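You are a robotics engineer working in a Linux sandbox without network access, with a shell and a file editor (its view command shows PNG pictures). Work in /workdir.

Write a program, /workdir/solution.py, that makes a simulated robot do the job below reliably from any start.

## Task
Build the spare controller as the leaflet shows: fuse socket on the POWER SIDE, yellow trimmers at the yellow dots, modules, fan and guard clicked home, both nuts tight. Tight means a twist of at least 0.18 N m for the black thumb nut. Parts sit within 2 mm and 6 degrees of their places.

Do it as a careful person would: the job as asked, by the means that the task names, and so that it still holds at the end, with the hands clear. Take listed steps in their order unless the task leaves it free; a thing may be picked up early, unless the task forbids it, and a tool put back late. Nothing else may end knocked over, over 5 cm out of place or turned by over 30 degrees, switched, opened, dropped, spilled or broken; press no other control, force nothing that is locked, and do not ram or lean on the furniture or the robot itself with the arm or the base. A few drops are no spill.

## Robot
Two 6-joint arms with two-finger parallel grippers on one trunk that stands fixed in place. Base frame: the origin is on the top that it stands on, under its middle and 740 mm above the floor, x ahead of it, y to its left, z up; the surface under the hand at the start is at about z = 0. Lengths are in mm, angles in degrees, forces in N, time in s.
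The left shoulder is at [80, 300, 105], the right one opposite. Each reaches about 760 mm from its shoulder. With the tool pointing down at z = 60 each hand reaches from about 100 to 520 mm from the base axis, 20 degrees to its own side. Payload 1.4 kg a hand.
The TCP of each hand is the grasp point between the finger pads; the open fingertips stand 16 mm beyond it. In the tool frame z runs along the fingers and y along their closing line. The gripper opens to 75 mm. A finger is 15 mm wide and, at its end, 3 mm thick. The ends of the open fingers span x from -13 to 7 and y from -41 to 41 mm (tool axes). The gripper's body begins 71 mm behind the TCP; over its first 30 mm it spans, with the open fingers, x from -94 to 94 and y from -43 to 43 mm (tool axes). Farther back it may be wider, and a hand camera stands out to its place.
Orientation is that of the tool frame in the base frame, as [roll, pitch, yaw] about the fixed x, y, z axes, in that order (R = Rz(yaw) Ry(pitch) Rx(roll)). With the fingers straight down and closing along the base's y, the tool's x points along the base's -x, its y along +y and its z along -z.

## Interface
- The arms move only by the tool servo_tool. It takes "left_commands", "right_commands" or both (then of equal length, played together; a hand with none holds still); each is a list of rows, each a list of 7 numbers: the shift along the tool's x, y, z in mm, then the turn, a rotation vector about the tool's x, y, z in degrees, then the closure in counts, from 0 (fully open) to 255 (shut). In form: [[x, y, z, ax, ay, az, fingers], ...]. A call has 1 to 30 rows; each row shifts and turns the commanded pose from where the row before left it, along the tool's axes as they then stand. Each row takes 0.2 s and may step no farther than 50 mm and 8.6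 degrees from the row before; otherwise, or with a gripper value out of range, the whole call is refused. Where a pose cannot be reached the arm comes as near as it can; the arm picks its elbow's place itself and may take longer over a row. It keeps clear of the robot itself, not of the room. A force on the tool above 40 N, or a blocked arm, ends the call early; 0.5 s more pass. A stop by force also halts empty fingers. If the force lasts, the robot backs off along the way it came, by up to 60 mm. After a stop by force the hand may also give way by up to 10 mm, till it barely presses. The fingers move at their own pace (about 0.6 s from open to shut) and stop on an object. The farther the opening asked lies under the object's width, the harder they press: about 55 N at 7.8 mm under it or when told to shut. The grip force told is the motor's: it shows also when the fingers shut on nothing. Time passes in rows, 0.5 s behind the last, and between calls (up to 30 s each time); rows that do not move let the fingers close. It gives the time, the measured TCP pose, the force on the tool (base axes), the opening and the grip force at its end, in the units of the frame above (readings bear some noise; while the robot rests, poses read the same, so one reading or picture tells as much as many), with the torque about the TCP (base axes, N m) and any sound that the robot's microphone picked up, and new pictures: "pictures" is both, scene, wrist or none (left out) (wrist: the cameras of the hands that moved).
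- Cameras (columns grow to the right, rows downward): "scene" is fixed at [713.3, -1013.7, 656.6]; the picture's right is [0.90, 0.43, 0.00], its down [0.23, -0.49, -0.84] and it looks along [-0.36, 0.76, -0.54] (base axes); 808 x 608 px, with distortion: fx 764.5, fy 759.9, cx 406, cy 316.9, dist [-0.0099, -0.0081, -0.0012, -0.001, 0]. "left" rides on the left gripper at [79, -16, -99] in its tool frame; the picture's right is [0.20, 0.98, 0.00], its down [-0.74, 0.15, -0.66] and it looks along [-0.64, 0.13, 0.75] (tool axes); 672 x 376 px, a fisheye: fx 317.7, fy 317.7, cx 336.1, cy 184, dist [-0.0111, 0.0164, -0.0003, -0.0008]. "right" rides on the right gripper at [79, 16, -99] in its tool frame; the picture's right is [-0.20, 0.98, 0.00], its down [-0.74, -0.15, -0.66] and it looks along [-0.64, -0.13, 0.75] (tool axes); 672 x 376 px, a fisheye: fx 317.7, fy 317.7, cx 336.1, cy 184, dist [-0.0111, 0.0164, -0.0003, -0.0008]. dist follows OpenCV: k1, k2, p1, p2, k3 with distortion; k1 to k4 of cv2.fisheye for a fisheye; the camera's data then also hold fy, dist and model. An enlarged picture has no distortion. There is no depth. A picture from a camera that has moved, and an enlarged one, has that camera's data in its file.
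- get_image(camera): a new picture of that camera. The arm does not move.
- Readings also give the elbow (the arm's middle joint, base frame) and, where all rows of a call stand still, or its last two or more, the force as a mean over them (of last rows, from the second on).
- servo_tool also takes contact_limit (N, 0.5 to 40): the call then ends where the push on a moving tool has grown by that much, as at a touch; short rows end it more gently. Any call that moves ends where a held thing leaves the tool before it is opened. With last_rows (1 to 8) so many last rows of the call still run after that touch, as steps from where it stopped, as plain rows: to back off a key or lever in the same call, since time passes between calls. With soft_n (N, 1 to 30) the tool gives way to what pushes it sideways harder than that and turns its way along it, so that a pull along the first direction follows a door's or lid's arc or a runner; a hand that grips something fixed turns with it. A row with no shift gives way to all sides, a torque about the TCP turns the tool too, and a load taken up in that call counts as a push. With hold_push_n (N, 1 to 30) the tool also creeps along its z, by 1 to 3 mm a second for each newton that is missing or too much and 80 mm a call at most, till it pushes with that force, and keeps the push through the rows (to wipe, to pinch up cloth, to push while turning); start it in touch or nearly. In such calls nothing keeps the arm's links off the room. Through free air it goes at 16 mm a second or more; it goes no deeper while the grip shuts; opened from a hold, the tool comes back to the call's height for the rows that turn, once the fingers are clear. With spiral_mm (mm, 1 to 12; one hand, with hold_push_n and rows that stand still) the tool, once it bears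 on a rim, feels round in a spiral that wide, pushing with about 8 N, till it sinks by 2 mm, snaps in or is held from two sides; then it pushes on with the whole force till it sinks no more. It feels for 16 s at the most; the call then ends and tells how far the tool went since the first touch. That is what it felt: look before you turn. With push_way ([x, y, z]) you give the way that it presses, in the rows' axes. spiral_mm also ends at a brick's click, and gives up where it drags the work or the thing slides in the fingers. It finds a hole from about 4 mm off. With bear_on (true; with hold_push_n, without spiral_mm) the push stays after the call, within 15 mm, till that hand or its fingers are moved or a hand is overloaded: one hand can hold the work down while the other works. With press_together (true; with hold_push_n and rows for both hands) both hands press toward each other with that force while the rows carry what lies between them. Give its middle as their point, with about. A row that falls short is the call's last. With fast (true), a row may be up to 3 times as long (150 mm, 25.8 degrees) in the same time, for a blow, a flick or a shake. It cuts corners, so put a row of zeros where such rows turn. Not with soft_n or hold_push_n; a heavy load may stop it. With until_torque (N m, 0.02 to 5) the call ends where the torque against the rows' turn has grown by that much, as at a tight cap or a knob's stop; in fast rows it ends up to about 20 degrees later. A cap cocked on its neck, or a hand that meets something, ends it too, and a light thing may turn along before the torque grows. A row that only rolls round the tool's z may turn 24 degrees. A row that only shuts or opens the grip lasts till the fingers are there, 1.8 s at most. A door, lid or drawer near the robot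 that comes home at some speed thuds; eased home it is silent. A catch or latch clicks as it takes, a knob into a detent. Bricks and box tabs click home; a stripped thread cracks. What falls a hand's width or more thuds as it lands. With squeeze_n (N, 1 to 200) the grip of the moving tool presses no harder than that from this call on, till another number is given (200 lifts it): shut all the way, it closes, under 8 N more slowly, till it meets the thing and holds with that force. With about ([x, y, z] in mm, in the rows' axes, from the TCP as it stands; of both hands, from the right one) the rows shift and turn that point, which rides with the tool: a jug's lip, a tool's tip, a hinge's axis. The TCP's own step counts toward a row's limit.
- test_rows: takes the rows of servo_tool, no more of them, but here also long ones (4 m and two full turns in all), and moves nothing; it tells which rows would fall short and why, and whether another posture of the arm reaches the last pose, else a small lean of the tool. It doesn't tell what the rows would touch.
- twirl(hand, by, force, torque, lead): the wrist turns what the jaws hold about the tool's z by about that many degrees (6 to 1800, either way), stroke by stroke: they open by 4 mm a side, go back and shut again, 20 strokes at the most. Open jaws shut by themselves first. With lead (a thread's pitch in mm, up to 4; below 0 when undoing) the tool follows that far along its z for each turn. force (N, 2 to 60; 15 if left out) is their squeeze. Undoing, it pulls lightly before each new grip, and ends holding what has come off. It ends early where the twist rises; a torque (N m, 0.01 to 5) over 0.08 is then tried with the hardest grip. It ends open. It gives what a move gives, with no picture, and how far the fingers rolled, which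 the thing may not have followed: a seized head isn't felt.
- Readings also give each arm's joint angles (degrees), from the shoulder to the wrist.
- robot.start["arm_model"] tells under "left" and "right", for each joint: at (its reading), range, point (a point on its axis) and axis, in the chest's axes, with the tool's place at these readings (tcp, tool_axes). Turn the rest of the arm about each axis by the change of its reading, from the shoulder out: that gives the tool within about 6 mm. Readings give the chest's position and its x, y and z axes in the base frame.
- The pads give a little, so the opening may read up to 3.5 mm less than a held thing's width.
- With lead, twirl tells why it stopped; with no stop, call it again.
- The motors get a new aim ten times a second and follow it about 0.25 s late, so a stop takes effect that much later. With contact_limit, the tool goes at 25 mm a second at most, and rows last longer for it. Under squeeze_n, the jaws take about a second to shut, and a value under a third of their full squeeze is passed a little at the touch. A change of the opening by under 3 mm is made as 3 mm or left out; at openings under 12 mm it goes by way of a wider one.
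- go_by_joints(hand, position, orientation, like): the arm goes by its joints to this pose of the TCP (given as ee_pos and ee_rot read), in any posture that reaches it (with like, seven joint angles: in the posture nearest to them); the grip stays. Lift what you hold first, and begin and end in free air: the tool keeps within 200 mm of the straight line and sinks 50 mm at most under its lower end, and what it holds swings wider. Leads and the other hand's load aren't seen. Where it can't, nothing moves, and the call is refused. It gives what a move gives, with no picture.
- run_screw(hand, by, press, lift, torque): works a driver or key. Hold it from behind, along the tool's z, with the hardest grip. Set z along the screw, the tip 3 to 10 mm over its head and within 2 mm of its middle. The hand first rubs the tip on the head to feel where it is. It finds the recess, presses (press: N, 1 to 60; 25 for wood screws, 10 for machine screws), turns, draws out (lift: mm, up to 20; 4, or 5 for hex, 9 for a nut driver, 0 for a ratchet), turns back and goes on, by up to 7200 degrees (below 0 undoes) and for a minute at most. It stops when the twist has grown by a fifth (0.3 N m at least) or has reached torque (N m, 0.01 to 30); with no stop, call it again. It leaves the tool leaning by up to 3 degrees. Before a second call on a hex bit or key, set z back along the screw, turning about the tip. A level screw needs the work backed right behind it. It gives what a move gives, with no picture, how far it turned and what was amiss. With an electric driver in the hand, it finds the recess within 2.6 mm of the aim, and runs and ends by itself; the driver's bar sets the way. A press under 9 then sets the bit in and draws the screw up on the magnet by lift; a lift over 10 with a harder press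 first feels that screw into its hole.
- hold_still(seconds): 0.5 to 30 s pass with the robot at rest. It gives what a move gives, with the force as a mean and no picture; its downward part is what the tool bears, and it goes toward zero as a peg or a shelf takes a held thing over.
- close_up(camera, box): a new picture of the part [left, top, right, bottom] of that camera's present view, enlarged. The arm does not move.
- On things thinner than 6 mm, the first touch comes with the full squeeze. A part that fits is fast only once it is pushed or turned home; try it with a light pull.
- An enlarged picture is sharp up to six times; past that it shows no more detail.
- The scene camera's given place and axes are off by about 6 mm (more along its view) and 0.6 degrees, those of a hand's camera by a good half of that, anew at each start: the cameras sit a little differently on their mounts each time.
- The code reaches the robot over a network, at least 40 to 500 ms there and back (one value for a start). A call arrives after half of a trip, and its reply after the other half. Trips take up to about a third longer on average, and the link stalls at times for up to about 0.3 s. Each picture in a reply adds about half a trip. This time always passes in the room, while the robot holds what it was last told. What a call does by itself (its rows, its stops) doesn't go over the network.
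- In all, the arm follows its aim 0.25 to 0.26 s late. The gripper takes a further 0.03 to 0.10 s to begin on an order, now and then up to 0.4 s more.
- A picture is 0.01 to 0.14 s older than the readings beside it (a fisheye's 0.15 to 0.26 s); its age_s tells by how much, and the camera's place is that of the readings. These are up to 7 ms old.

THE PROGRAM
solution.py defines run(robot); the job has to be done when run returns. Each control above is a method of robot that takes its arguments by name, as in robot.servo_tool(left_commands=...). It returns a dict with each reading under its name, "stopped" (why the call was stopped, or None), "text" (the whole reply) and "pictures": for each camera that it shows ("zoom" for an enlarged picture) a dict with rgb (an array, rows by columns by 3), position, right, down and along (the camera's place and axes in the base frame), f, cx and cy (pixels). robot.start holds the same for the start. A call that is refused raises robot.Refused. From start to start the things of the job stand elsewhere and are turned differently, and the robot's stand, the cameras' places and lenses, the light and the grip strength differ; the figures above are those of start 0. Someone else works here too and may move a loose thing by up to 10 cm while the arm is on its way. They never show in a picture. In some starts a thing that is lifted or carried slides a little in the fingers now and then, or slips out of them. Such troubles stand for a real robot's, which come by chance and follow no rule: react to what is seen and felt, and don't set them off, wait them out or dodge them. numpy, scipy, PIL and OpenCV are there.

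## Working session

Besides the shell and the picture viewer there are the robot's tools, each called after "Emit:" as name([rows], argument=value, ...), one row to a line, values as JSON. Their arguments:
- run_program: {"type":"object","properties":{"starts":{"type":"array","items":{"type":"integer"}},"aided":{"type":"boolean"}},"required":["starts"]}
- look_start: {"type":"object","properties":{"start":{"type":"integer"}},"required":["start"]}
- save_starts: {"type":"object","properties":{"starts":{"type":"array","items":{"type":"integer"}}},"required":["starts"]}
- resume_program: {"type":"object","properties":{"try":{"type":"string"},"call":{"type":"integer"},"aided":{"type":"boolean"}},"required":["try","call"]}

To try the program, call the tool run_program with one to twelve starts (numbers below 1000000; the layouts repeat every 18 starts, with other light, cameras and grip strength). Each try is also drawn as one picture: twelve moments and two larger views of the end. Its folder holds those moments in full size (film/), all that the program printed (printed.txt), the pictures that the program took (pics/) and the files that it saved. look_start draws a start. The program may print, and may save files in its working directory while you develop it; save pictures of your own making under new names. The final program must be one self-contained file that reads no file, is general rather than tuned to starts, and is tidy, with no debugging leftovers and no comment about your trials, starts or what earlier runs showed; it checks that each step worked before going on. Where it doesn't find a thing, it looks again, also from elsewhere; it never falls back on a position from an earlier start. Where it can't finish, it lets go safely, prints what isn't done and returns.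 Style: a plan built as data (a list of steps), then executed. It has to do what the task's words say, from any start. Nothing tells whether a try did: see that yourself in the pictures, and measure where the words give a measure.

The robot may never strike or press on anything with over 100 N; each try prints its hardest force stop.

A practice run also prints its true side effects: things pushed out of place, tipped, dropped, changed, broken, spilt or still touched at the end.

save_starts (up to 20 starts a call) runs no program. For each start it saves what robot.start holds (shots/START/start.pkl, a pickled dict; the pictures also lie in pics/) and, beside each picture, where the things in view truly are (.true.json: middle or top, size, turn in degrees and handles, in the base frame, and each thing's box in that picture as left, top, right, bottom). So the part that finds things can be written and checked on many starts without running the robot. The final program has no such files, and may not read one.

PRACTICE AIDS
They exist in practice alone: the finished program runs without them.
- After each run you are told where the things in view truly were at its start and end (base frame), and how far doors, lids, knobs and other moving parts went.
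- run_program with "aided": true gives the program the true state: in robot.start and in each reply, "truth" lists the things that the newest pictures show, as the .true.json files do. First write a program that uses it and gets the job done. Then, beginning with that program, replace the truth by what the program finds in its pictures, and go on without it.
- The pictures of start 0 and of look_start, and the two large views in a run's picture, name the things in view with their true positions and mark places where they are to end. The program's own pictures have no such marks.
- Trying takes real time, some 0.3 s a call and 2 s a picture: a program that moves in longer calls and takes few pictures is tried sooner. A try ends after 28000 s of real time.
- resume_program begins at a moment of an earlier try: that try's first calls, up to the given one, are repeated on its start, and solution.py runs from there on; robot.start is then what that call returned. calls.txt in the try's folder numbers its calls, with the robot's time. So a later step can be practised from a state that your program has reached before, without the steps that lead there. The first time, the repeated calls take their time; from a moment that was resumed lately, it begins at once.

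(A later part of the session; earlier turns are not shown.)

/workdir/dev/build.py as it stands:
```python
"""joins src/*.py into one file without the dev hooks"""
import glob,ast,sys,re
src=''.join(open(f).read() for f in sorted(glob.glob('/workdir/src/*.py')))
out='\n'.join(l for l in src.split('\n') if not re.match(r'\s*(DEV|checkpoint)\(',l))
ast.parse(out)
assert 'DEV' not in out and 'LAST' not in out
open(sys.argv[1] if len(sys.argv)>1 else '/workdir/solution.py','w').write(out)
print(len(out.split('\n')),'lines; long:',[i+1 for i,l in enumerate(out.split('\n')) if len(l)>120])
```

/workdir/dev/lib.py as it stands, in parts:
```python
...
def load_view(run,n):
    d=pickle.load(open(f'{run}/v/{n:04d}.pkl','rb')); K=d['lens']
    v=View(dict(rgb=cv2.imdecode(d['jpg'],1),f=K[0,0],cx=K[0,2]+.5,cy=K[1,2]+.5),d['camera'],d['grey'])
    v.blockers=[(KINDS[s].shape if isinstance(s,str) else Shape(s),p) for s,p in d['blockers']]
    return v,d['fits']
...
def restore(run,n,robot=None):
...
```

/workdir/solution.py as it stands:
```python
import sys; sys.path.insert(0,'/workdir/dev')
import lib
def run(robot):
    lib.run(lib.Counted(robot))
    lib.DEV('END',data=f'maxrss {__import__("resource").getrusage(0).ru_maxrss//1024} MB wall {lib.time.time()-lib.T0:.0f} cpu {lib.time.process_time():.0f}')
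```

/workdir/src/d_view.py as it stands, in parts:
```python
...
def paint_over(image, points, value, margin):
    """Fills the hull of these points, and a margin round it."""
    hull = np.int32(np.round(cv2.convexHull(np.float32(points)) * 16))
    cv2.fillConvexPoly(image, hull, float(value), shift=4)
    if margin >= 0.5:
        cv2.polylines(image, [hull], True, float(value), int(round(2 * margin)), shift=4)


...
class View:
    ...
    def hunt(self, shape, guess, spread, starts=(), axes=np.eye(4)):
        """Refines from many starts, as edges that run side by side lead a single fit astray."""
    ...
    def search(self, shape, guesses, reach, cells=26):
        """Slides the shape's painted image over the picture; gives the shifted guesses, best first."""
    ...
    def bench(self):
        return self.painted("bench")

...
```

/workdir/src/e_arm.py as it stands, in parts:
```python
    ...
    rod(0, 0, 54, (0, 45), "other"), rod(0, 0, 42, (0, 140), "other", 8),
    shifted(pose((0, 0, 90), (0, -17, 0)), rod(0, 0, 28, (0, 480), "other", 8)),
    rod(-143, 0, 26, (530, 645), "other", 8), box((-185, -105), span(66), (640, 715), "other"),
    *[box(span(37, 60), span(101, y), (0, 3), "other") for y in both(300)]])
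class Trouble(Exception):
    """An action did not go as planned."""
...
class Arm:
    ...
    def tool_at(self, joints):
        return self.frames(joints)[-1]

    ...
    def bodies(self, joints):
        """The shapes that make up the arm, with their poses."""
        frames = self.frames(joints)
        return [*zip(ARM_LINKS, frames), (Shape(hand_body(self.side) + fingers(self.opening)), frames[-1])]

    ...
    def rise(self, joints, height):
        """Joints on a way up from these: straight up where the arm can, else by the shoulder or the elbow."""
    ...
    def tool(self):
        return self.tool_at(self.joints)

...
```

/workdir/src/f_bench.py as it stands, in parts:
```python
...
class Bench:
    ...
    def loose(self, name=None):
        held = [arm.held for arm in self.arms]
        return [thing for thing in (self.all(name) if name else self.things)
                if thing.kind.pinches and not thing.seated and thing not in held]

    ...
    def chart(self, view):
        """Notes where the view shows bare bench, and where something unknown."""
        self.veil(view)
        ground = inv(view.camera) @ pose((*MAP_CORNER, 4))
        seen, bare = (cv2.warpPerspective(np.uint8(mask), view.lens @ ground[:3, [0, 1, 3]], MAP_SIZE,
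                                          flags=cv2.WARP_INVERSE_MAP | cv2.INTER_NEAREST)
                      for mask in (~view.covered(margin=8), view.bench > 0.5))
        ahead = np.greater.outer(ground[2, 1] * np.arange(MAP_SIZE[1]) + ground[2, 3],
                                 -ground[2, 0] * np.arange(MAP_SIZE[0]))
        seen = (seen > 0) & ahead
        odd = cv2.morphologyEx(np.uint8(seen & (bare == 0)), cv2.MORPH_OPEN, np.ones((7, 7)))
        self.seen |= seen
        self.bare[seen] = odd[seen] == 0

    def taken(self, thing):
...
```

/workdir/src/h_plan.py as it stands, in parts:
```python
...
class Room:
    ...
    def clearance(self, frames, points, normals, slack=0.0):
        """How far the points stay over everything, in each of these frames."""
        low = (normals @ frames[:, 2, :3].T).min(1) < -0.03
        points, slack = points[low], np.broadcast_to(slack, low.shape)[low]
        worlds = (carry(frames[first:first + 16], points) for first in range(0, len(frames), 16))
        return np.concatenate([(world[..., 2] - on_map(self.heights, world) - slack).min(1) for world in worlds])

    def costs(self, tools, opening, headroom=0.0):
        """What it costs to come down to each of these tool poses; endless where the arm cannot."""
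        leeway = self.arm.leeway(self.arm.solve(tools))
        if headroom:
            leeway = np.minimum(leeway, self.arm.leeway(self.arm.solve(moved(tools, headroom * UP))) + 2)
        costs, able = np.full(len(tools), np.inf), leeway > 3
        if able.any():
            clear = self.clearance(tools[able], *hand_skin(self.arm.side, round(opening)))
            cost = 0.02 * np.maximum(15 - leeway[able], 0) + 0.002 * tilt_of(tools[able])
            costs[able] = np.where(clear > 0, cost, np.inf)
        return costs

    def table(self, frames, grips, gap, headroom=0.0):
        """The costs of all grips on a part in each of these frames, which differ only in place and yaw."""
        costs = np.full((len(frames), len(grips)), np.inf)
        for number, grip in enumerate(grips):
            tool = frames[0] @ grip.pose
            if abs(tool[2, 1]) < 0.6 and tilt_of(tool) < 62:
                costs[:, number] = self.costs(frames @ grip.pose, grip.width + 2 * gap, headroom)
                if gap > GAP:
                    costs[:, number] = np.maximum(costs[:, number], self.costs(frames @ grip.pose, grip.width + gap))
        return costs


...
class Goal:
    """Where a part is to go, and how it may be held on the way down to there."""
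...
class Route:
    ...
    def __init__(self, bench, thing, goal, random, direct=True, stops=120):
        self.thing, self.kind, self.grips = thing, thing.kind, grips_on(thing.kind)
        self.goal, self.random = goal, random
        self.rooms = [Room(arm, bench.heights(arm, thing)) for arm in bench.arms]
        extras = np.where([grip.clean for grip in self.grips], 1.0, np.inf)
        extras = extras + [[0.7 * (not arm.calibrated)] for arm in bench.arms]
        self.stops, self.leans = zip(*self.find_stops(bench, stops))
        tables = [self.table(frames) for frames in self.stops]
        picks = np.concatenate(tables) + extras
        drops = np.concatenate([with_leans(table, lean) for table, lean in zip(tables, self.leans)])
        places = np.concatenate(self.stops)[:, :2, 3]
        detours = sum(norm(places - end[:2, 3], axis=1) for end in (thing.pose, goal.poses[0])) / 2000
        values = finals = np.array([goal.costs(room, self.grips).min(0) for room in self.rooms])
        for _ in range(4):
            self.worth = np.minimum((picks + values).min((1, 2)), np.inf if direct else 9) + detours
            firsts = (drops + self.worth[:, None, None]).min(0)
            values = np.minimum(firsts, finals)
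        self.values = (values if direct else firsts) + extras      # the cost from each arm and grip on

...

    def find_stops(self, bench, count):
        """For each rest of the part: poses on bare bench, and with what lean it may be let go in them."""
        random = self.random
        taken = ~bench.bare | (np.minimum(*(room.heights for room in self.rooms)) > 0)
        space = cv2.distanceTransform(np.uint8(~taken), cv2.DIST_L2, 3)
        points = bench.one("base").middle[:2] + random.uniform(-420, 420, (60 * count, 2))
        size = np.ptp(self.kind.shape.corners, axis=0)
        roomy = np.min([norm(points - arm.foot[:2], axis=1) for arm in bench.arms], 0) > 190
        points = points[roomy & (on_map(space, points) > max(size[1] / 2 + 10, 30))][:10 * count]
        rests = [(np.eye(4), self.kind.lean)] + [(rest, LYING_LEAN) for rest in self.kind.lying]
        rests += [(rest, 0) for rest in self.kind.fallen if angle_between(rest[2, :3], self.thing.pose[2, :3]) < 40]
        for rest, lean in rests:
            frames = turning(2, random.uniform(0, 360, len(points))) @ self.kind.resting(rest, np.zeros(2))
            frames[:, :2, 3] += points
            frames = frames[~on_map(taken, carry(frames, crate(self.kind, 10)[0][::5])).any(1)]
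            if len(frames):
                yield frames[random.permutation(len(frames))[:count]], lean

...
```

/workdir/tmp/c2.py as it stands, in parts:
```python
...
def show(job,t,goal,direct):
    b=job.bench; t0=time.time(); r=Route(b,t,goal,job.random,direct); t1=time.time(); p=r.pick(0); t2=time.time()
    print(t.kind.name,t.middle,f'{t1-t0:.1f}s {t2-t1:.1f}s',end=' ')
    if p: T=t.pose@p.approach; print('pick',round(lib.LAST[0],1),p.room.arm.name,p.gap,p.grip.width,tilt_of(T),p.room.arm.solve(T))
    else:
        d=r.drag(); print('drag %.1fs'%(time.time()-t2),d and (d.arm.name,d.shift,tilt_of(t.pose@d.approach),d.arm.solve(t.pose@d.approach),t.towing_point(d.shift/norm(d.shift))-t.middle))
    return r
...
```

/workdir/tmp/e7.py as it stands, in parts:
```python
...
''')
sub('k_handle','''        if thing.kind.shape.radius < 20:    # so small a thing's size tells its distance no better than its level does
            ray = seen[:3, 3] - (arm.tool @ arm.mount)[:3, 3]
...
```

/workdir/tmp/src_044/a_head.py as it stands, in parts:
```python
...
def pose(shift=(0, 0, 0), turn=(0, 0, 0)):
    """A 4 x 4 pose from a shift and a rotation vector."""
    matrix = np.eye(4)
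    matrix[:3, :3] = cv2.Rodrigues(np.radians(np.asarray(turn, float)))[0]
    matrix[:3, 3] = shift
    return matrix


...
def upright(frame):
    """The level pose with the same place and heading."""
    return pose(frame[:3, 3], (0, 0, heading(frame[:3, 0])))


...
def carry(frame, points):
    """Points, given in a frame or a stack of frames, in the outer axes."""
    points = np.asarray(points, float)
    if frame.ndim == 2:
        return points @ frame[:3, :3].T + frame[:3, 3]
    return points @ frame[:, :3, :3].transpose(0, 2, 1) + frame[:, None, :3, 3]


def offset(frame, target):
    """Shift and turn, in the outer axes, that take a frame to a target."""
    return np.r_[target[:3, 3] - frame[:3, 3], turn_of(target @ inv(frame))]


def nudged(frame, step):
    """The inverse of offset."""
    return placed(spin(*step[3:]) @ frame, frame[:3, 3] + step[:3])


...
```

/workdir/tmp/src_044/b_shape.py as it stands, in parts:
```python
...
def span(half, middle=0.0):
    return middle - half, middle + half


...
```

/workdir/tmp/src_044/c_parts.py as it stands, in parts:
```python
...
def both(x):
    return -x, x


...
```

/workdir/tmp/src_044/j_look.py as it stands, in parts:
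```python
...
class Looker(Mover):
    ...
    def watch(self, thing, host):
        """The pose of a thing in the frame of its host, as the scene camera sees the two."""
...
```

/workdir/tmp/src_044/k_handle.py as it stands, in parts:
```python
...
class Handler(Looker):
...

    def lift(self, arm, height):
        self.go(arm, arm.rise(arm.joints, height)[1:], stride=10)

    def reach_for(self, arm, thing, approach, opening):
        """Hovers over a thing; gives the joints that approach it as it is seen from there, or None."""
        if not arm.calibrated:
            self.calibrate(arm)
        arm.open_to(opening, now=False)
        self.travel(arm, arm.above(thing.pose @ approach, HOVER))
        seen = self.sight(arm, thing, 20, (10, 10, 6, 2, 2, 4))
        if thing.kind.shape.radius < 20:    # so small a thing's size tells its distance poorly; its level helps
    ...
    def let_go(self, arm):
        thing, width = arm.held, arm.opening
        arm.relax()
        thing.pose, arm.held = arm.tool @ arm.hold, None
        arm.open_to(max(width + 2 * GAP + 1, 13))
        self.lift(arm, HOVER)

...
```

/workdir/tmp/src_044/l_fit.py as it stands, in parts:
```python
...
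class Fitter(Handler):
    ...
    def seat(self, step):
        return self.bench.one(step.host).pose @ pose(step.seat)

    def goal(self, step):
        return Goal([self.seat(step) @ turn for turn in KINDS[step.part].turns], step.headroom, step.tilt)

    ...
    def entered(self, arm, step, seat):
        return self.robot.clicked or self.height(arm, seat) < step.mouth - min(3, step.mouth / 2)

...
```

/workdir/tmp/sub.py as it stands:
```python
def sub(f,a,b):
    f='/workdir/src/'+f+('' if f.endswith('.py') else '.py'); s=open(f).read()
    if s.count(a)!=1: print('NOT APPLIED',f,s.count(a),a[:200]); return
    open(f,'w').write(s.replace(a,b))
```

View /workdir/tmp/a.png

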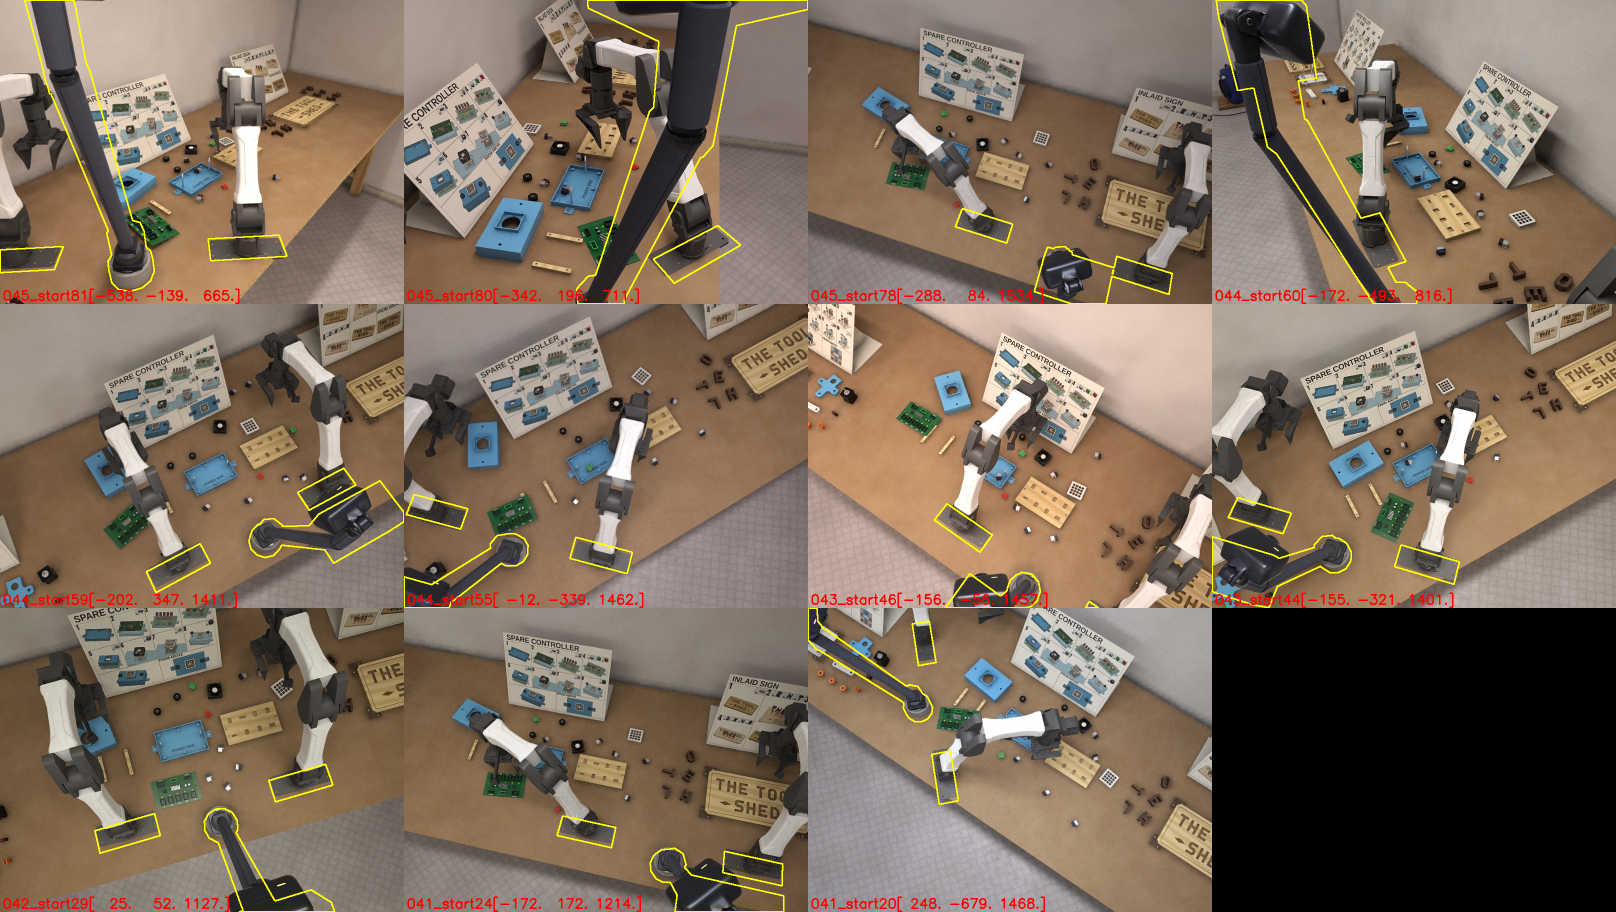

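```bash
cd /workdir/tmp; python - <<'E'
from sub import sub
sub('e_arm','''box((-185, -105), span(66), (640, 715), "other"),''','''rod(-140, 0, 62, (640, 720), "other", 8),''')
sub('e_arm','''(0, -17, 0)), rod(0, 0, 28, (0, 480)''','''(0, -18, 0)), rod(0, 0, 28, (0, 480)''')
sub('f_bench','''        self.seen |= seen
        self.bare[seen] = odd[seen] == 0
''','''        known = np.zeros_like(odd)
        for thing in self.things:
            paint_over(known, carry(thing.pose, thing.kind.shape.corners)[:, :2] - MAP_CORNER, 1, 12)
        self.bare[seen] = odd[seen] == 0
        self.seen = (self.seen | seen) & (self.bare | (known == 0))
''')
sub('h_plan','''    def costs(self, tools, opening, headroom=0.0):
''','''    def unbarred(self, tools, width, gap):
        """Whether the fingertips, so far from a part of this width, meet nothing else as they shut."""
        points = FINGER_TIP + np.outer(np.outer(both(1), width / 2 + np.linspace(1, gap, 5)), (0, 1, 0))
        return self.clearance(tools, points, np.tile(UP, (len(points), 1))) > 0

    def costs(self, tools, opening, headroom=0.0):
''')
sub('h_plan','''                    costs[:, number] = np.maximum(costs[:, number], self.costs(frames @ grip.pose, grip.width + gap))
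''','''                    costs[~self.unbarred(frames @ grip.pose, grip.width, gap), number] = np.inf
''')
sub('h_plan','''        self.stops, self.leans = zip(*self.find_stops(bench, stops))
''','''        self.stops, self.leans = zip(*(list(self.find_stops(bench, stops, bench.bare))
                                       or self.find_stops(bench, stops, bench.bare | ~bench.seen)))
''')
sub('h_plan','''    def find_stops(self, bench, count):
        """For each rest of the part: poses on bare bench, and with what lean it may be let go in them."""
        random = self.random
        taken = ~bench.bare | (''','''    def find_stops(self, bench, count, free):
        """For each rest of the part: poses on free bench, and with what lean it may be let go in them."""
        random = self.random
        taken = ~free | (''')
sub('k_handle','''    def lift(self, arm, height):
        self.go(arm, arm.rise(arm.joints, height)[1:], stride=10)
''','''    def lift(self, arm, height):
        """Raises the hand; if what it grips does not come along, it lets go of that."""
        path = arm.rise(arm.joints, height)
        start, end = arm.tool_at(np.array(path)[[0, -1]])[:, 2, 3]
        self.go(arm, path[1:], stride=10)
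        if arm.held and end - arm.tool[2, 3] > max(0.6 * (end - start), 12):
            name = arm.held.kind.name
            self.let_go(arm)
            raise Trouble(f"the {name} does not come up")
''')
E
cd ..; grep -v -E ' lag |spot |  >' runs/045_start80/log.txt | cut -c1-200 | awk '$1>=696 && $1<=806' | head -50;  grep -v -E ' lag |spot ' runs/045_start75/log.txt | cut -c1-220 | awk '/CHECKPOINT hood held/{p=1} p{print} /hood done/{exit}' | head -90
```

```text
696 CHECKPOINT radio offered  [wall 1938 cpu 424 mem 430] t=1355
696 CHECKPOINT radio done  [wall 1938 cpu 424 mem 430] t=1355
699 survey  [ 698.2 -317.1    6.5]
699 route terminal block right  [3005.9    8.8   22.    41.   700.6 -316.2    7.1]
702 sight terminal block 0.82x0.90/1.00 [ 4.71  0.71  2.95 -0.27  1.5   0.01]
702 TROUBLE terminal block  the terminal block cannot be taken hold of @ persist>fit>fetch>take
709 survey  [ 706.8 -316.1    6.7]
709 TROUBLE terminal block  the terminal block cannot be taken hold of @ persist>fit>fetch>take
716 survey  [ 702.  -316.8    6.5]
716 TROUBLE terminal block  the terminal block cannot be taken hold of @ persist>fit>fetch>take
723 survey  [ 702.5 -315.7    6.5]
723 TROUBLE terminal block  the terminal block cannot be taken hold of @ persist>fit>fetch>take
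730 survey  [ 700.7 -316.1    6.5]
730 route terminal block right  [4008.4    8.8   22.    42.2  700.2 -317.2    6.5]
733 sight terminal block 0.83x0.93/1.00 [ 7.16  1.65  5.23 -1.97  0.14 -1.05]
733 route terminal block right  [4008.1    8.8   22.    43.7  709.9 -315.3    7. ]
736 sight terminal block 0.85x0.91/1.00 [-4.92 -0.19  3.46  0.65  0.03 -0.53]
741 at grip  [ 2.1 -0.8  1.6  0.  -0.3 -0.1 43.5 -0.7]
743 shut  [20.5 22.   0.2  1.1 -2.5  0.   0.1  0.1]
745 hold terminal block 0.94x0.70/0.68 [-3.9 -0.2  2.9 -0.4  0.1  2.6 20.5]
745 set down  [ 446.3 -433.4    6.7    1.    44.2    2.9    0.    -0. ]
748 hold terminal block 0.91x0.78/0.72 [-0.2  0.9 -0.2 -0.2 -0.  -0.1 20.5]
749 touch  [ 8.    4.86 -2.25  0.37 -0.57 -1.67 -0.02 -1.8   1.    2.5 ]
755 survey  [ 452.3 -424.5    6.8]
755 route terminal block right  [   4.5    8.    22.     3.   456.  -423.9    6.5]
758 sight terminal block 0.95x0.93/1.00 [-0.72 -1.91  1.36  1.37  0.65  0.15]
763 at grip  [-1.98  0.56 -1.    0.08  0.41  0.16  1.73  0.03]
765 shut  [21.1 22.   1.4  0.2  0.5  0.1 -0.4 -0. ]
767 hold terminal block 0.90x0.95/0.80 [-1.2  0.1  1.9  0.3 -0.9 -0.7 21.1]
767 set down  [ 329.2 -276.8    6.4   -1.     3.     2.6    0.     0. ]
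770 hold terminal block 0.92x0.94/0.89 [ 0.5  0.1 -1.1  0.5  3.8  0.6 21.1]
771 touch  [ 8.   -1.5  -0.18  1.14 -1.14 -0.21 -0.21 -0.6   0.5  -0.4 ]
777 survey  [ 322.2 -267.5    6.6]
777 route terminal block right  [   4.3    8.    22.    48.   323.2 -265.3    6.5]
780 sight terminal block 0.84x0.88/1.00 [-0.57 -1.43  0.7   0.71 -0.09  1.02]
785 at grip  [-0.1  0.4  0.3  0.   0.1  0.  47.5 -0.7]
786 shut  [20.7 22.  -0.1  0.3  0.3  0.   0.2 -0.1]
788 hold terminal block 0.94x0.77/0.82 [ 0.8 -0.1 -1.7 -0.1  0.3 -0.3 20.7]
788 set down  [ 302.3 -279.     0.3   -4.    37.6    1.4    0.     1. ]
791 hold terminal block 0.90x0.85/0.83 [ 0.6 -0.1 -0.1 -0.4  0.5 -0.4 20.7]
792 touch  [ 8.   -0.56 -1.07  2.83  0.11 -0.13  0.04 -0.6   0.    0.2 ]
798 survey  [ 302.  -279.5   11.4]
798 route terminal block right  [   2.5    8.    13.     0.   302.7 -280.6   11.1]
801 sight terminal block 0.87x0.91/1.00 [ 0.54 -0.11  0.04  0.12  0.47 -0.  ]
803 at grip  [-0.14 -0.01 -0.41  0.11 -0.25  0.07  0.73  0.01]
804 shut  [12.2  13.   -0.42  0.27  0.85  0.08 -0.35  0.17]
806 hold terminal block 0.90x0.92/0.76 [ 0.23 -0.19  0.65 -0.28  0.87 -0.16 12.  ]
806 CHECKPOINT terminal block held  [wall 2182 cpu 498 mem 430] t=1556
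745 CHECKPOINT hood held  [wall 1795 cpu 333 mem 315] t=1438
748 hold hood 0.94x0.84/0.94 [ 0.   0.5 -0.4 -0.  -0.  -0.  55.9]
749 watch hood 0.59x0.88/0.85 0.82x0.87/0.67 [-0.69  0.8  -0.62 -0.94  0.15  0.22  1.62 -1.89  1.23  0.16 -0.29 -0.25]
749 line up  [-3.   1.6 64.4 -0.2  0.3 -0.8]
751 hold hood 0.94x0.86/0.94 [ 0.2 -0.2  0.5  0.1  0.1  0.1 55.9]
752 watch hood 0.57x0.91/0.84 0.83x0.89/0.57 [-0.68  1.32 -0.36 -0.68 -0.12  0.37  1.63 -1.14  1.45  0.19 -0.18 -0.06]
752 line up  [-0.  -0.5 27.2  0.1  0.1 -0.1]
754 hold hood 0.81x0.88/0.95 [ 0.1  0.8 -0.3 -0.1 -0.1 -0.2 55.9]
755 watch hood 0.56x0.89/0.85 0.88x0.91/0.54 [-0.57  1.21 -0.49 -0.69 -0.14  0.37  1.35 -1.99  1.74 -0.19 -0.56 -0.38]
755 line up  [-0.6   2.48  9.28 -0.07  0.11 -0.32]
759 before  [-1.1   1.67  5.75  0.21  0.16 -0.01]
760 enter  [-0.48  1.46  4.97  0.21  0.05 -0.1   0.6   2.5   9.6 ]
761    >  servo_tool the left tool went since the first touch: [-0.8, 0.3, -0.7]
761 spiral  [ 1.11  2.94  4.75 -0.19  0.55  0.71 -2.4  -0.2   8.6 ]
764 hold hood 0.81x0.86/0.94 [-0.4 -0.6 -0.1  0.2 -0.   0.1 55.9]
765 watch hood 0.59x0.88/0.83 0.87x0.91/0.55 [-0.62  1.19 -0.46 -0.73 -0.1   0.35  0.63 -1.05  1.88  0.48 -0.02 -0.62]
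765 line up  [ 0.95 -0.02  9.69 -0.03  0.4  -0.1 ]
769 before  [-0.2   0.35  7.92  0.05 -0.04  0.08]
770 enter  [-0.3   0.21  5.71  0.04 -0.02  0.18  0.3   2.    8.8 ]
771    >  servo_tool the left tool went since the first touch: [-0.6, -0.5, 1.6]
771 spiral  [ 0.5  -0.59  7.37 -1.96 -1.21  0.08  1.5   1.7   9.2 ]
774 hold hood 0.82x0.88/0.94 [ 0.1 -0.1 -0.  -0.   0.1 -0.  55.9]
775 watch hood 0.59x0.88/0.84 0.87x0.91/0.55 [-0.6   1.27 -0.46 -0.66 -0.11  0.37  0.77 -1.12  2.12  0.47 -0.08 -0.71]
775 line up  [ 0.02  1.35 10.5   0.34 -0.08 -0.29]
779 before  [ 0.04 -0.35 10.6  -0.27 -0.35 -0.17]
780 enter  [ 0.28  0.76  5.72 -0.26  0.03  0.07  1.    0.4  10.1 ]
781    >  servo_tool the left tool went since the first touch: [-1.4, 1.6, -3.1]
781 spiral  [ 1.28  1.43  2.89 -1.42  0.15 -0.22 -1.    0.3   7.3 ]
784 hold hood 0.82x0.86/0.94 [ 0.3  0.1 -0.2  0.1  1.3  0.1 55.9]
785 watch hood 0.54x0.87/0.82 0.83x0.91/0.53 [-0.54  1.14 -0.59 -0.7  -0.1   0.36  1.51 -0.86  1.71  0.56  0.04 -0.43]
785 line up  [0.61 0.79 7.72 1.45 0.52 0.21]
789 before  [ 0.73 -0.17 10.02 -0.24 -0.1   0.02]
790 enter  [-0.04  0.79  2.25  0.06  0.    0.02  0.2   1.    6.4 ]
791    >  servo_tool the left tool went since the first touch: [-0.5, 0.6, 0.0]
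791 spiral  [-0.19  0.55  2.26 -0.65 -0.07  0.4   0.    3.7   9.6 ]
793 TROUBLE hood  the hood does not go in @ persist>fit>offer>enter
796 set down  [189.6 551.5   0.    0.   10.4   1.3   0.    1. ]
799 hold hood 0.92x0.86/0.94 [ 0.8  0.2  0.2 -0.1  0.8  0.1 55.9]
800    >  servo_tool stopped in row 11 (left hand): the force on the tool changed by as much as was asked; the commanded pose now lies on the row's line, as far along as the tool got STOPPED stopped in row 11 (left hand)
800 touch  [ 8.    1.42  1.29  2.04  0.35  0.02 -0.02 -1.   -1.2  -0.5 ]
806 survey  [191.6 553.6  23.1]
806 route hood left  [  1.3   8.   56.6   0.5 192.3 549.3  23. ]
809 sight hood 0.93x0.83/0.98 [-1.33  3.44  1.02  0.8   0.12  0.1 ]
814 at grip  [ 0.39  1.27  0.61  0.33 -0.14  0.02  0.04  0.  ]
816 shut  [55.9 56.6  1.   0.2  0.7  0.2 -0.2  0.3]
818 hold hood 0.92x0.82/0.93 [ 0.6  0.8  0.7 -0.3  0.1 -0.2 55.9]
818 CHECKPOINT hood held  [wall 2021 cpu 368 mem 315] t=1611
821 hold hood 0.94x0.83/0.92 [-0.2 -0.2 -0.6  0.1 -0.  -0.  55.9]
822 watch hood 0.63x0.90/0.85 0.82x0.88/0.67 [-0.81  1.07 -0.33 -0.91  0.04  0.24  1.23 -1.41  1.28  0.28 -0.18 -0.15]
822 line up  [-2.3  0.6 66.2 -0.5  0.2 -0.5]
824 hold hood 0.93x0.84/0.93 [-0.3 -0.1  0.8 -0.   0.   0.1 55.9]
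825 watch hood 0.59x0.89/0.85 0.79x0.86/0.58 [-0.36  1.55 -0.52 -0.39 -0.39  0.55  0.7  -1.77  1.67  0.01 -0.7  -0.33]
825 line up  [-0.5 -1.5 27.1 -0.4  0.1 -0.3]
827 hold hood 0.80x0.83/0.93 [ 0.5 -0.  -0.7  0.1 -0.1 -0.1 55.9]
828 watch hood 0.60x0.88/0.85 0.87x0.91/0.54 [-0.59  1.22 -0.49 -0.69 -0.11  0.37  0.7  -1.68  1.34 -0.03 -0.5  -0.27]
828 line up  [-0.08  0.93  8.78  0.1   0.02 -0.08]
832 before  [-0.52  0.57  6.96 -0.31 -0.16  0.  ]
833 enter  [ 0.23  0.98  5.19  0.09 -0.06  0.12  1.1   1.1   6.6 ]
834    >  servo_tool the left tool went since the first touch: [-2.0, 0.9, -3.1]
834 spiral  [ 1.76  2.86  2.28 -0.69  0.    0.29 -1.9  -1.4   5.6 ]
837 hold hood 0.81x0.81/0.93 [ 0.2 -0.1  0.1  0.   0.7  0.  55.9]
838 watch hood 0.58x0.88/0.85 0.88x0.91/0.55 [-0.48  1.02 -0.69 -0.73 -0.07  0.35  1.25 -1.25  1.59 -0.03 -0.45 -0.41]
838 line up  [0.27 1.51 8.75 0.69 0.24 0.13]
842 before  [-0.88  0.76  8.25  0.19  0.15 -0.09]
843 enter  [-0.56  0.32  5.23 -0.01  0.06  0.    0.6   1.1   7.6 ]
844    >  servo_tool the left tool went since the first touch: [-1.9, -0.5, -1.8]
844 spiral  [-0.06  2.33  3.41 -0.41 -0.15 -0.02  2.6   0.8   7.8 ]
847 hold hood 0.82x0.83/0.92 [-0.9 -0.   0.   0.1 -0.8  0.2 55.9]
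848 watch hood 0.55x0.88/0.83 0.86x0.91/0.55 [-0.54  1.14 -0.57 -0.72 -0.09  0.35  1.77 -1.13  1.39  0.06 -0.13 -0.25]
848 line up  [-0.15  0.22  8.46 -0.43  0.36  0.11]
851 before  [-0.51  0.23  8.66 -0.05 -0.09  0.23]
852 enter  [ 0.82 -0.02  2.26 -0.04 -0.13  0.03  0.4  -0.6   4.7 ]
853    >  servo_tool the left tool went since the first touch: [0.2, 0.9, 1.7]
853 spiral  [ 1.61  1.67  4.34  2.3   1.19  0.08  0.2  -0.6  10.5 ]
856 hold hood 0.82x0.81/0.92 [-0.4 -0.2  0.1 -0.2 -2.2  0.1 55.9]
857 watch hood 0.56x0.87/0.84 0.85x0.92/0.47 [-0.46  1.05 -0.67 -0.74 -0.15  0.35  0.9  -0.43  2.35  0.6   0.04 -0.56]
857 line up  [ 1.45 -1.07  6.41 -1.96  0.06 -0.36]
861 before  [-0.67  0.91  4.43  0.41  0.21 -0.04]
862 enter  [ 0.69 -0.29  3.21  0.01 -0.   -0.17  1.4   0.3   6.  ]
863    >  servo_tool the left tool went since the first touch: [0.0, 1.6, 1.1]
863 spiral  [ 1.4   1.4   4.37  2.81  0.47 -0.   -2.   -1.4   8.5 ]
865 TROUBLE hood  the hood does not go in @ persist>fit>offer>enter
868 set down  [195.2 516.9   0.    0.    2.4   1.3   0.    1. ]
871 hold hood 0.93x0.82/0.92 [-0.7  0.6  0.3 -0.  -2.6  0.  55.9]
872    >  servo_tool stopped in row 10 (left hand): the force on the tool changed by as much as was asked; the commanded pose now lies on the row's line, as far along as the tool got STOPPED stopped in row 10 (left hand)
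872 touch  [ 8.   -1.23  1.5   0.86  0.24 -0.11  0.16  0.6   1.    0.3 ]
878 survey  [193.6 518.6  22.6]
878 route hood left  [  1.8   8.   56.6   8.8 199.6 516.5  22.9]
881 sight hood 0.94x0.86/0.94 [-4.62  1.26  0.7  -0.09 -0.25  0.48]
886 at grip  [ 0.31 -0.38 -0.5  -0.06 -0.05 -0.15  8.97 -0.16]
```

```bash
cd /workdir/tmp; cat > st4.py <<'E'
import glob,re
import numpy as np
for f in sorted(glob.glob('/workdir/runs/04[1-9]_*/log.txt')):
    on=False;out=[]
    for l in open(f):
        if 'hood held' in l: on=True
        if 'hood done' in l: on=False
        if not on: continue
        m=re.search(r'\[([-\d. e+]*)\]\s*$',l)
        if not m: continue
        x=np.array(m[1].split(),float); k=l.split()[1]
        if k=='watch': dz=x[8]
        if k in('enter','spiral'): out.append(f'{k[0]}{x[2]:.1f}/{x[2]-dz:.1f}')
        if k=='CHECK': out.append(f'C{x[2]:.1f}')
    print(f.split('/')[3],' '.join(out))
E
python st4.py
```

```text
041_start19 e0.5/0.5 s-1.5/-1.4 C0.8
041_start20 e2.5/2.3 s0.8/0.6 C0.1
041_start21 
041_start23 
041_start24 e0.1/0.6 s-0.4/0.0 C-0.2
041_start25 e2.1/0.3 s2.7/0.9 e4.0/3.3 s0.5/-0.3 C0.1
041_start27 e-0.4/0.4 s-1.5/-0.7 C0.8
041_start40 e0.1/0.6 s0.7/1.1 C0.1
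042_start28 
042_start29 e2.2/2.5 s-1.4/-1.0 C0.5
042_start31 e1.8/1.0 s0.2/-0.6 C1.2
042_start32 e1.2/2.4 s-2.0/-0.8 C0.4
043_start33 e1.4/0.5 s0.9/0.0 C1.1
043_start34 e0.9/0.5 s0.3/-0.1 C1.1
043_start35 e3.9/3.9 s-0.1/-0.0 C1.4
043_start39 e1.6/0.9 s2.8/2.1 e1.4/1.4 s1.6/1.6 C0.0
043_start41 e2.2/1.1 s2.3/1.2 e1.4/0.5 s3.7/2.9 e1.9/1.0 s3.5/2.6 e1.7/0.5 s1.0/-0.2 C0.9
043_start44 e-1.1/-0.5 s-3.2/-2.5 C0.3
043_start45 e0.1/0.5 s-0.1/0.3 C-0.2
043_start46 e1.5/0.9 s0.4/-0.2 C1.1
044_start54 
044_start55 e1.0/0.4 s0.4/-0.2 C0.8
044_start56 
044_start57 e4.6/3.5 s2.2/1.0 C-0.1
044_start58 
044_start59 e0.8/1.2 s0.7/1.1 C0.8
044_start60 
044_start61 e0.1/1.1 s0.2/1.2 C0.8
044_start66 e-0.2/0.9 s-0.6/0.5 C0.3
044_start67 e0.1/-0.2 s-0.1/-0.4 C1.3
044_start68 e-0.4/0.4 s-0.7/0.0 C0.6
044_start70 e-0.2/0.7 s-1.5/-0.6 C1.2
045_start72 
045_start74 e4.0/2.9 s4.0/2.9 e1.4/0.3 s0.2/-0.8 C1.1
045_start75 e5.0/3.2 s4.8/3.0 e5.7/3.8 s7.4/5.5 e5.7/3.6 s2.9/0.8 e2.2/0.5 s2.3/0.5 e5.2/3.9 s2.3/0.9 e5.2/3.6 s3.4/1.8 e2.3/0.9 s4.3/3.0 e3.2/0.9 s4.4/2.0 e5.0/3.5 s2.0/0.5 C1.3
045_start76 e1.4/0.7 s0.2/-0.4 C-0.1
045_start78 e3.1/4.3 s0.2/1.4 C0.7
045_start80 e1.2/2.7 s-1.6/-0.1 C1.2
045_start81 
045_start82 e17.4/18.0 s18.2/18.8 e18.3/18.3 s19.0/19.0 e0.6/0.9 s-0.3/0.0 C0.9
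045_start84 e2.5/2.5 s0.1/0.1 C-0.2
045_start87 e3.9/3.9 s0.9/0.8 C0.3
```

```bash
cd /workdir/tmp; python - <<'E'
from sub import sub
sub('j_look','guess, (3, 3, 2, 0.7, 0.7, 1), starts)','guess, (3, 3, 0.4, 0.7, 0.7, 1), starts)')
sub('l_fit','''            seen = upright(arm.tool @ arm.hold @ inv(self.watch(arm.held, host)))
''','''            seen = upright(arm.tool @ arm.hold @ inv(self.watch(arm.held, host)))
            seen[2, 3] = host.pose[2, 3]
''')
sub('l_fit','if self.entered(arm, step, seat) and not step.watched:','if self.entered(arm, step, seat):')
E
cat > c8.py <<'E'
from c2 import *
for run,n,k,name,st in (('045_start81',509,546,'radio',6),('045_start80',696,709,'terminal block',7),('045_start72',31,34,'driver',1)):
    job=restore(run,n); b=job.bench
    v,f=load_view('/workdir/runs/'+run,k)
    for nm,P in f:
        o=min(b.loose(nm),key=lambda o:norm(o.pose[:3,3]-P[:3,3])); o.pose=P; o.error=1.5
    t=b.one(name) if name!='driver' else min(b.loose(name),key=lambda o:norm(o.middle-(367,-230,11)))
    v.arms=job.arms[1].bodies(job.arms[1].joints)[:0]
    b.chart(v)
    if name=='driver':
        later=PLAN[1]; seat=b.one('base').pose@pose((*later.seat[:2],30)); goal=Goal([seat],later.headroom,later.tilt)
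    else: goal=job.goal(PLAN[st])
    for i in range(3): r=show(job,t,goal,name!='driver')
E
python c8.py
cat > w2.py <<'E'
import sys; sys.path.insert(0,'/workdir/dev')
from lib import *
for f in sorted(glob.glob('/workdir/runs/045_start7[548]/v/*watch*'))[:14]:
    run=f.split('/v/')[0]; n=int(f.split('/v/')[1][:4]); v,fits=load_view(run,n)
    L=[l for l in open(run+'/log.txt') if l.startswith(f'{n} watch')][0]; x=np.array(re.search(r'\[(.*)\]',L)[1].split(),float)
    over,under=fits[0][1],fits[1][1]; rel=nudged(inv(under)@over,-x[6:]); guess=under@rel
    out=[]
    for sz in (2,.4,.1):
        o=v.hunt(HOOD,guess,(3,3,sz,.7,.7,1),[over]); out.append((offset(rel,inv(under)@o.pose)[:3].round(1),round(o.edges,2)))
    print(run[-2:],n,out)
E
python w2.py
```

```text
radio [ 558.05 -279.16    8.04] 4.6s 1.7s pick 3.7 right 4.0 20.1 15.174308638758049 [  1.99  53.46  49.53  68.05 -12.3  -53.57]
radio [ 558.05 -279.16    8.04] 4.1s 1.6s pick 3.7 right 4.0 20.1 15.174308638758049 [  1.99  53.46  49.53  68.05 -12.3  -53.57]
radio [ 558.05 -279.16    8.04] 4.0s 1.6s pick 3.7 right 4.0 20.1 15.174308638758049 [  1.99  53.46  49.53  68.05 -12.3  -53.57]
terminal block [ 702.02 -316.81    6.52] 3.1s 0.8s pick 4006.5 right 8.799999999999999 22.0 41.987909834250225 [ -4.05  62.99  40.16  36.35 -12.18 -14.01]
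terminal block [ 702.02 -316.81    6.52] 2.9s 0.8s pick 4006.5 right 8.799999999999999 22.0 41.987909834250225 [ -4.05  62.99  40.16  36.35 -12.18 -14.01]
terminal block [ 702.02 -316.81    6.52] 3.0s 0.8s pick 4006.5 right 8.799999999999999 22.0 41.987909834250225 [ -4.05  62.99  40.16  36.35 -12.18 -14.01]
driver [ 366.89 -230.5    11.01] 5.5s 2.6s pick 4005.0 right 8.799999999999999 14.2 49.025468197058 [  -9.16   22.65  108.37   66.89  -46.44 -114.02]
driver [ 366.89 -230.5    11.01] 5.4s 2.5s pick 4004.9 right 8.799999999999999 14.2 49.025468197058 [  -9.16   22.65  108.37   66.89  -46.44 -114.02]
driver [ 366.89 -230.5    11.01] 4.9s 2.6s pick 4005.0 right 8.799999999999999 14.2 49.025468197058 [  -9.16   22.65  108.37   66.89  -46.44 -114.02]
74 644 [(array([ 0.9, -0.5,  1.6]), np.float64(0.74)), (array([ 0.9, -0.2,  0.1]), np.float64(0.74)), (array([ 0.9, -0.2,  0. ]), np.float64(0.74))]
74 647 [(array([1.4, 0.3, 0.4]), np.float64(0.53)), (array([1.4, 0.4, 0. ]), np.float64(0.53)), (array([1.4, 0.4, 0. ]), np.float64(0.53))]
74 650 [(array([ 1.8, -0.4,  1. ]), np.float64(0.57)), (array([ 1.9, -0. ,  0. ]), np.float64(0.54)), (array([ 1.9, -0.1, -0. ]), np.float64(0.53))]
74 660 [(array([ 2. , -0.3,  0.9]), np.float64(0.54)), (array([ 2. , -0.2,  0. ]), np.float64(0.54)), (array([ 2.1, -0.2,  0. ]), np.float64(0.53))]
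75 749 [(array([ 1.6, -1.9,  1.2]), np.float64(0.59)), (array([ 2.8, -1. ,  0. ]), np.float64(0.56)), (array([ 2.9, -1. , -0. ]), np.float64(0.56))]
75 752 [(array([ 1.6, -1.2,  1.5]), np.float64(0.58)), (array([ 2.6, -0.3,  0.1]), np.float64(0.56)), (array([ 2.7, -0.2, -0. ]), np.float64(0.56))]
75 755 [(array([ 1.4, -2. ,  1.7]), np.float64(0.55)), (array([ 2.9, -0.9,  0.1]), np.float64(0.55)), (array([ 3. , -0.8, -0. ]), np.float64(0.55))]
75 765 [(array([ 0.7, -1. ,  1.9]), np.float64(0.57)), (array([ 2.2, -1.2,  0.1]), np.float64(0.56)), (array([ 2.3, -1.2, -0. ]), np.float64(0.57))]
75 775 [(array([ 0.9, -1.1,  2.1]), np.float64(0.6)), (array([ 2.5, -1.1,  0.1]), np.float64(0.57)), (array([ 2.9,  0.7, -0. ]), np.float64(0.49))]
75 785 [(array([ 0.7, -1.3,  2.1]), np.float64(0.56)), (array([3.2, 0.5, 0.1]), np.float64(0.51)), (array([ 3.3,  0.6, -0. ]), np.float64(0.51))]
75 822 [(array([ 1.2, -1.4,  1.3]), np.float64(0.63)), (array([ 2.5, -0.5,  0. ]), np.float64(0.6)), (array([ 2.6, -0.5, -0. ]), np.float64(0.59))]
75 825 [(array([ 0.7, -1.7,  1.6]), np.float64(0.59)), (array([ 2.2, -0.7,  0.1]), np.float64(0.56)), (array([ 2.3, -0.6,  0. ]), np.float64(0.56))]
75 828 [(array([ 1.3, -1.4,  1.1]), np.float64(0.56)), (array([ 1.9, -0.8,  0.1]), np.float64(0.57)), (array([ 2. , -0.8, -0. ]), np.float64(0.56))]
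75 838 [(array([ 1.3, -1.2,  1.6]), np.float64(0.58)), (array([ 2.7, -0.2,  0.1]), np.float64(0.56)), (array([ 2.8, -0.1, -0. ]), np.float64(0.56))]
```

```bash
cd /workdir/tmp; cat > w3.py <<'E'
import sys; sys.path.insert(0,'/workdir/dev')
from lib import *
A=[]
for f in sorted(glob.glob('/workdir/runs/04[3-5]_*/log.txt')):
    run=f[:-8]; on=False; last=None
    for l in open(f):
        if 'hood held' in l: on=True
        if 'hood done' in l: on=False
        m=re.search(r'\[([-\d. e+]*)\]\s*$',l)
        if not on or not m: continue
        x=np.array(m[1].split(),float); k=l.split()[1]
        if k=='watch': n,w=int(l.split()[0]),x
        if k in('enter','spiral') and x[2]-w[8]<1.4: last=n,w,x
    if last is None: continue
    n,w,x=last; v,fits=load_view(run,n); over,under=fits[0][1],fits[1][1]; rel=nudged(inv(under)@over,-w[6:]); guess=under@rel
    o=v.hunt(HOOD,guess,(3,3,.4,.7,.7,1),[over]); d=(inv(over)@o.pose)[:2,3]
    dz=-np.sign(rel[0,0])*w[6:8]
    A.append(np.r_[x[:2],x[:2]+d,x[:2]+dz]); print(run[-11:],A[-1].round(1),w[8],round(o.edges,2))
A=np.array(A); print(np.sqrt((A**2).mean(0)))
E
python w3.py
```

```text
043_start33 [-1.8 -0.5 -1.9 -0.7 -0.5 -1.6] 0.85 0.6
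043_start34 [ 0.7 -2.1  0.7 -2.2  0.6 -2.9] 0.4 0.39
043_start35 [-3.1 -0.9 -3.1  1.  -0.6 -2.8] -0.01 0.27
043_start39 [ 0.7  0.7  0.3  0.3  0.2 -1.1] 0.65 0.87
043_start41 [-1.1  0.8 -0.6  1.2 -0.8  2. ] 1.15 0.34
043_start44 [-0.8  0.3 -1.   0.  -0.6 -0.6] -0.62 0.45
043_start45 [ 0.  -0.1  0.  -2.9 -1.   1.2] -0.39 0.57
043_start46 [0.2 1.5 0.5 0.8 1.1 1.2] 0.6 0.47
044_start55 [ 1.9 -3.1  1.7 -3.2  1.8 -3.4] 0.59 0.41
044_start57 [ 0.8  1.  -0.2  0.6  0.4 -0.8] 1.12 0.74
044_start59 [ 0.6 -1.   0.6 -8.4 -0.1  1. ] -0.38 0.32
044_start61 [-1.2  1.4 -1.4  1.3  0.2  1.9] -0.99 0.48
044_start66 [-1.5  1.1 -1.5  1.4 -1.5 -1.4] -1.14 0.65
044_start67 [-1.3 -1.3 -1.3 -1.5 -1.2 -1.9] 0.29 0.56
044_start68 [-1.4  0.4 -1.6  0.6 -3.3  2.8] -0.77 0.55
044_start70 [-0.9 -1.7 -1.7 -1.4 -0.3 -2.4] -0.84 0.84
045_start74 [-0.  -2.  -0.1 -2.2  2.  -2.4] 1.01 0.54
045_start75 [ 3.5  2.1  2.2  1.1  4.6 -0.2] 1.48 0.59
045_start76 [1.9 1.  1.2 0.8 0.9 0.4] 0.69 0.84
045_start80 [ 0.   1.1 -1.7  0.6 -1.4 -0.6] -1.55 0.69
045_start82 [-3.8 -2.2 -6.2 -2.  -2.9 -1.9] -0.36 0.33
045_start84 [ 1.9  1.2  1.9  1.1  3.4 -1.2] 0.03 0.64
045_start87 [-1.   0.6 -1.   0.6 -0.8 -2.1] 0.07 0.65
[1.66 1.41 1.9  2.27 1.76 1.85]
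```

```bash
cd /workdir/tmp; python - <<'E'
from sub import sub
sub('j_look','guess, (3, 3, 0.4, 0.7, 0.7, 1), starts)','guess, (3, 3, 2, 0.7, 0.7, 1), starts)')
E
cd ..; python dev/build.py tmp/final.py; python -m pyflakes tmp/final.py 2>/dev/null; awk 'length>120' tmp/final.py | head; wc -l tmp/final.py
```

```text
2324 lines; long: []
2323 tmp/final.py
```

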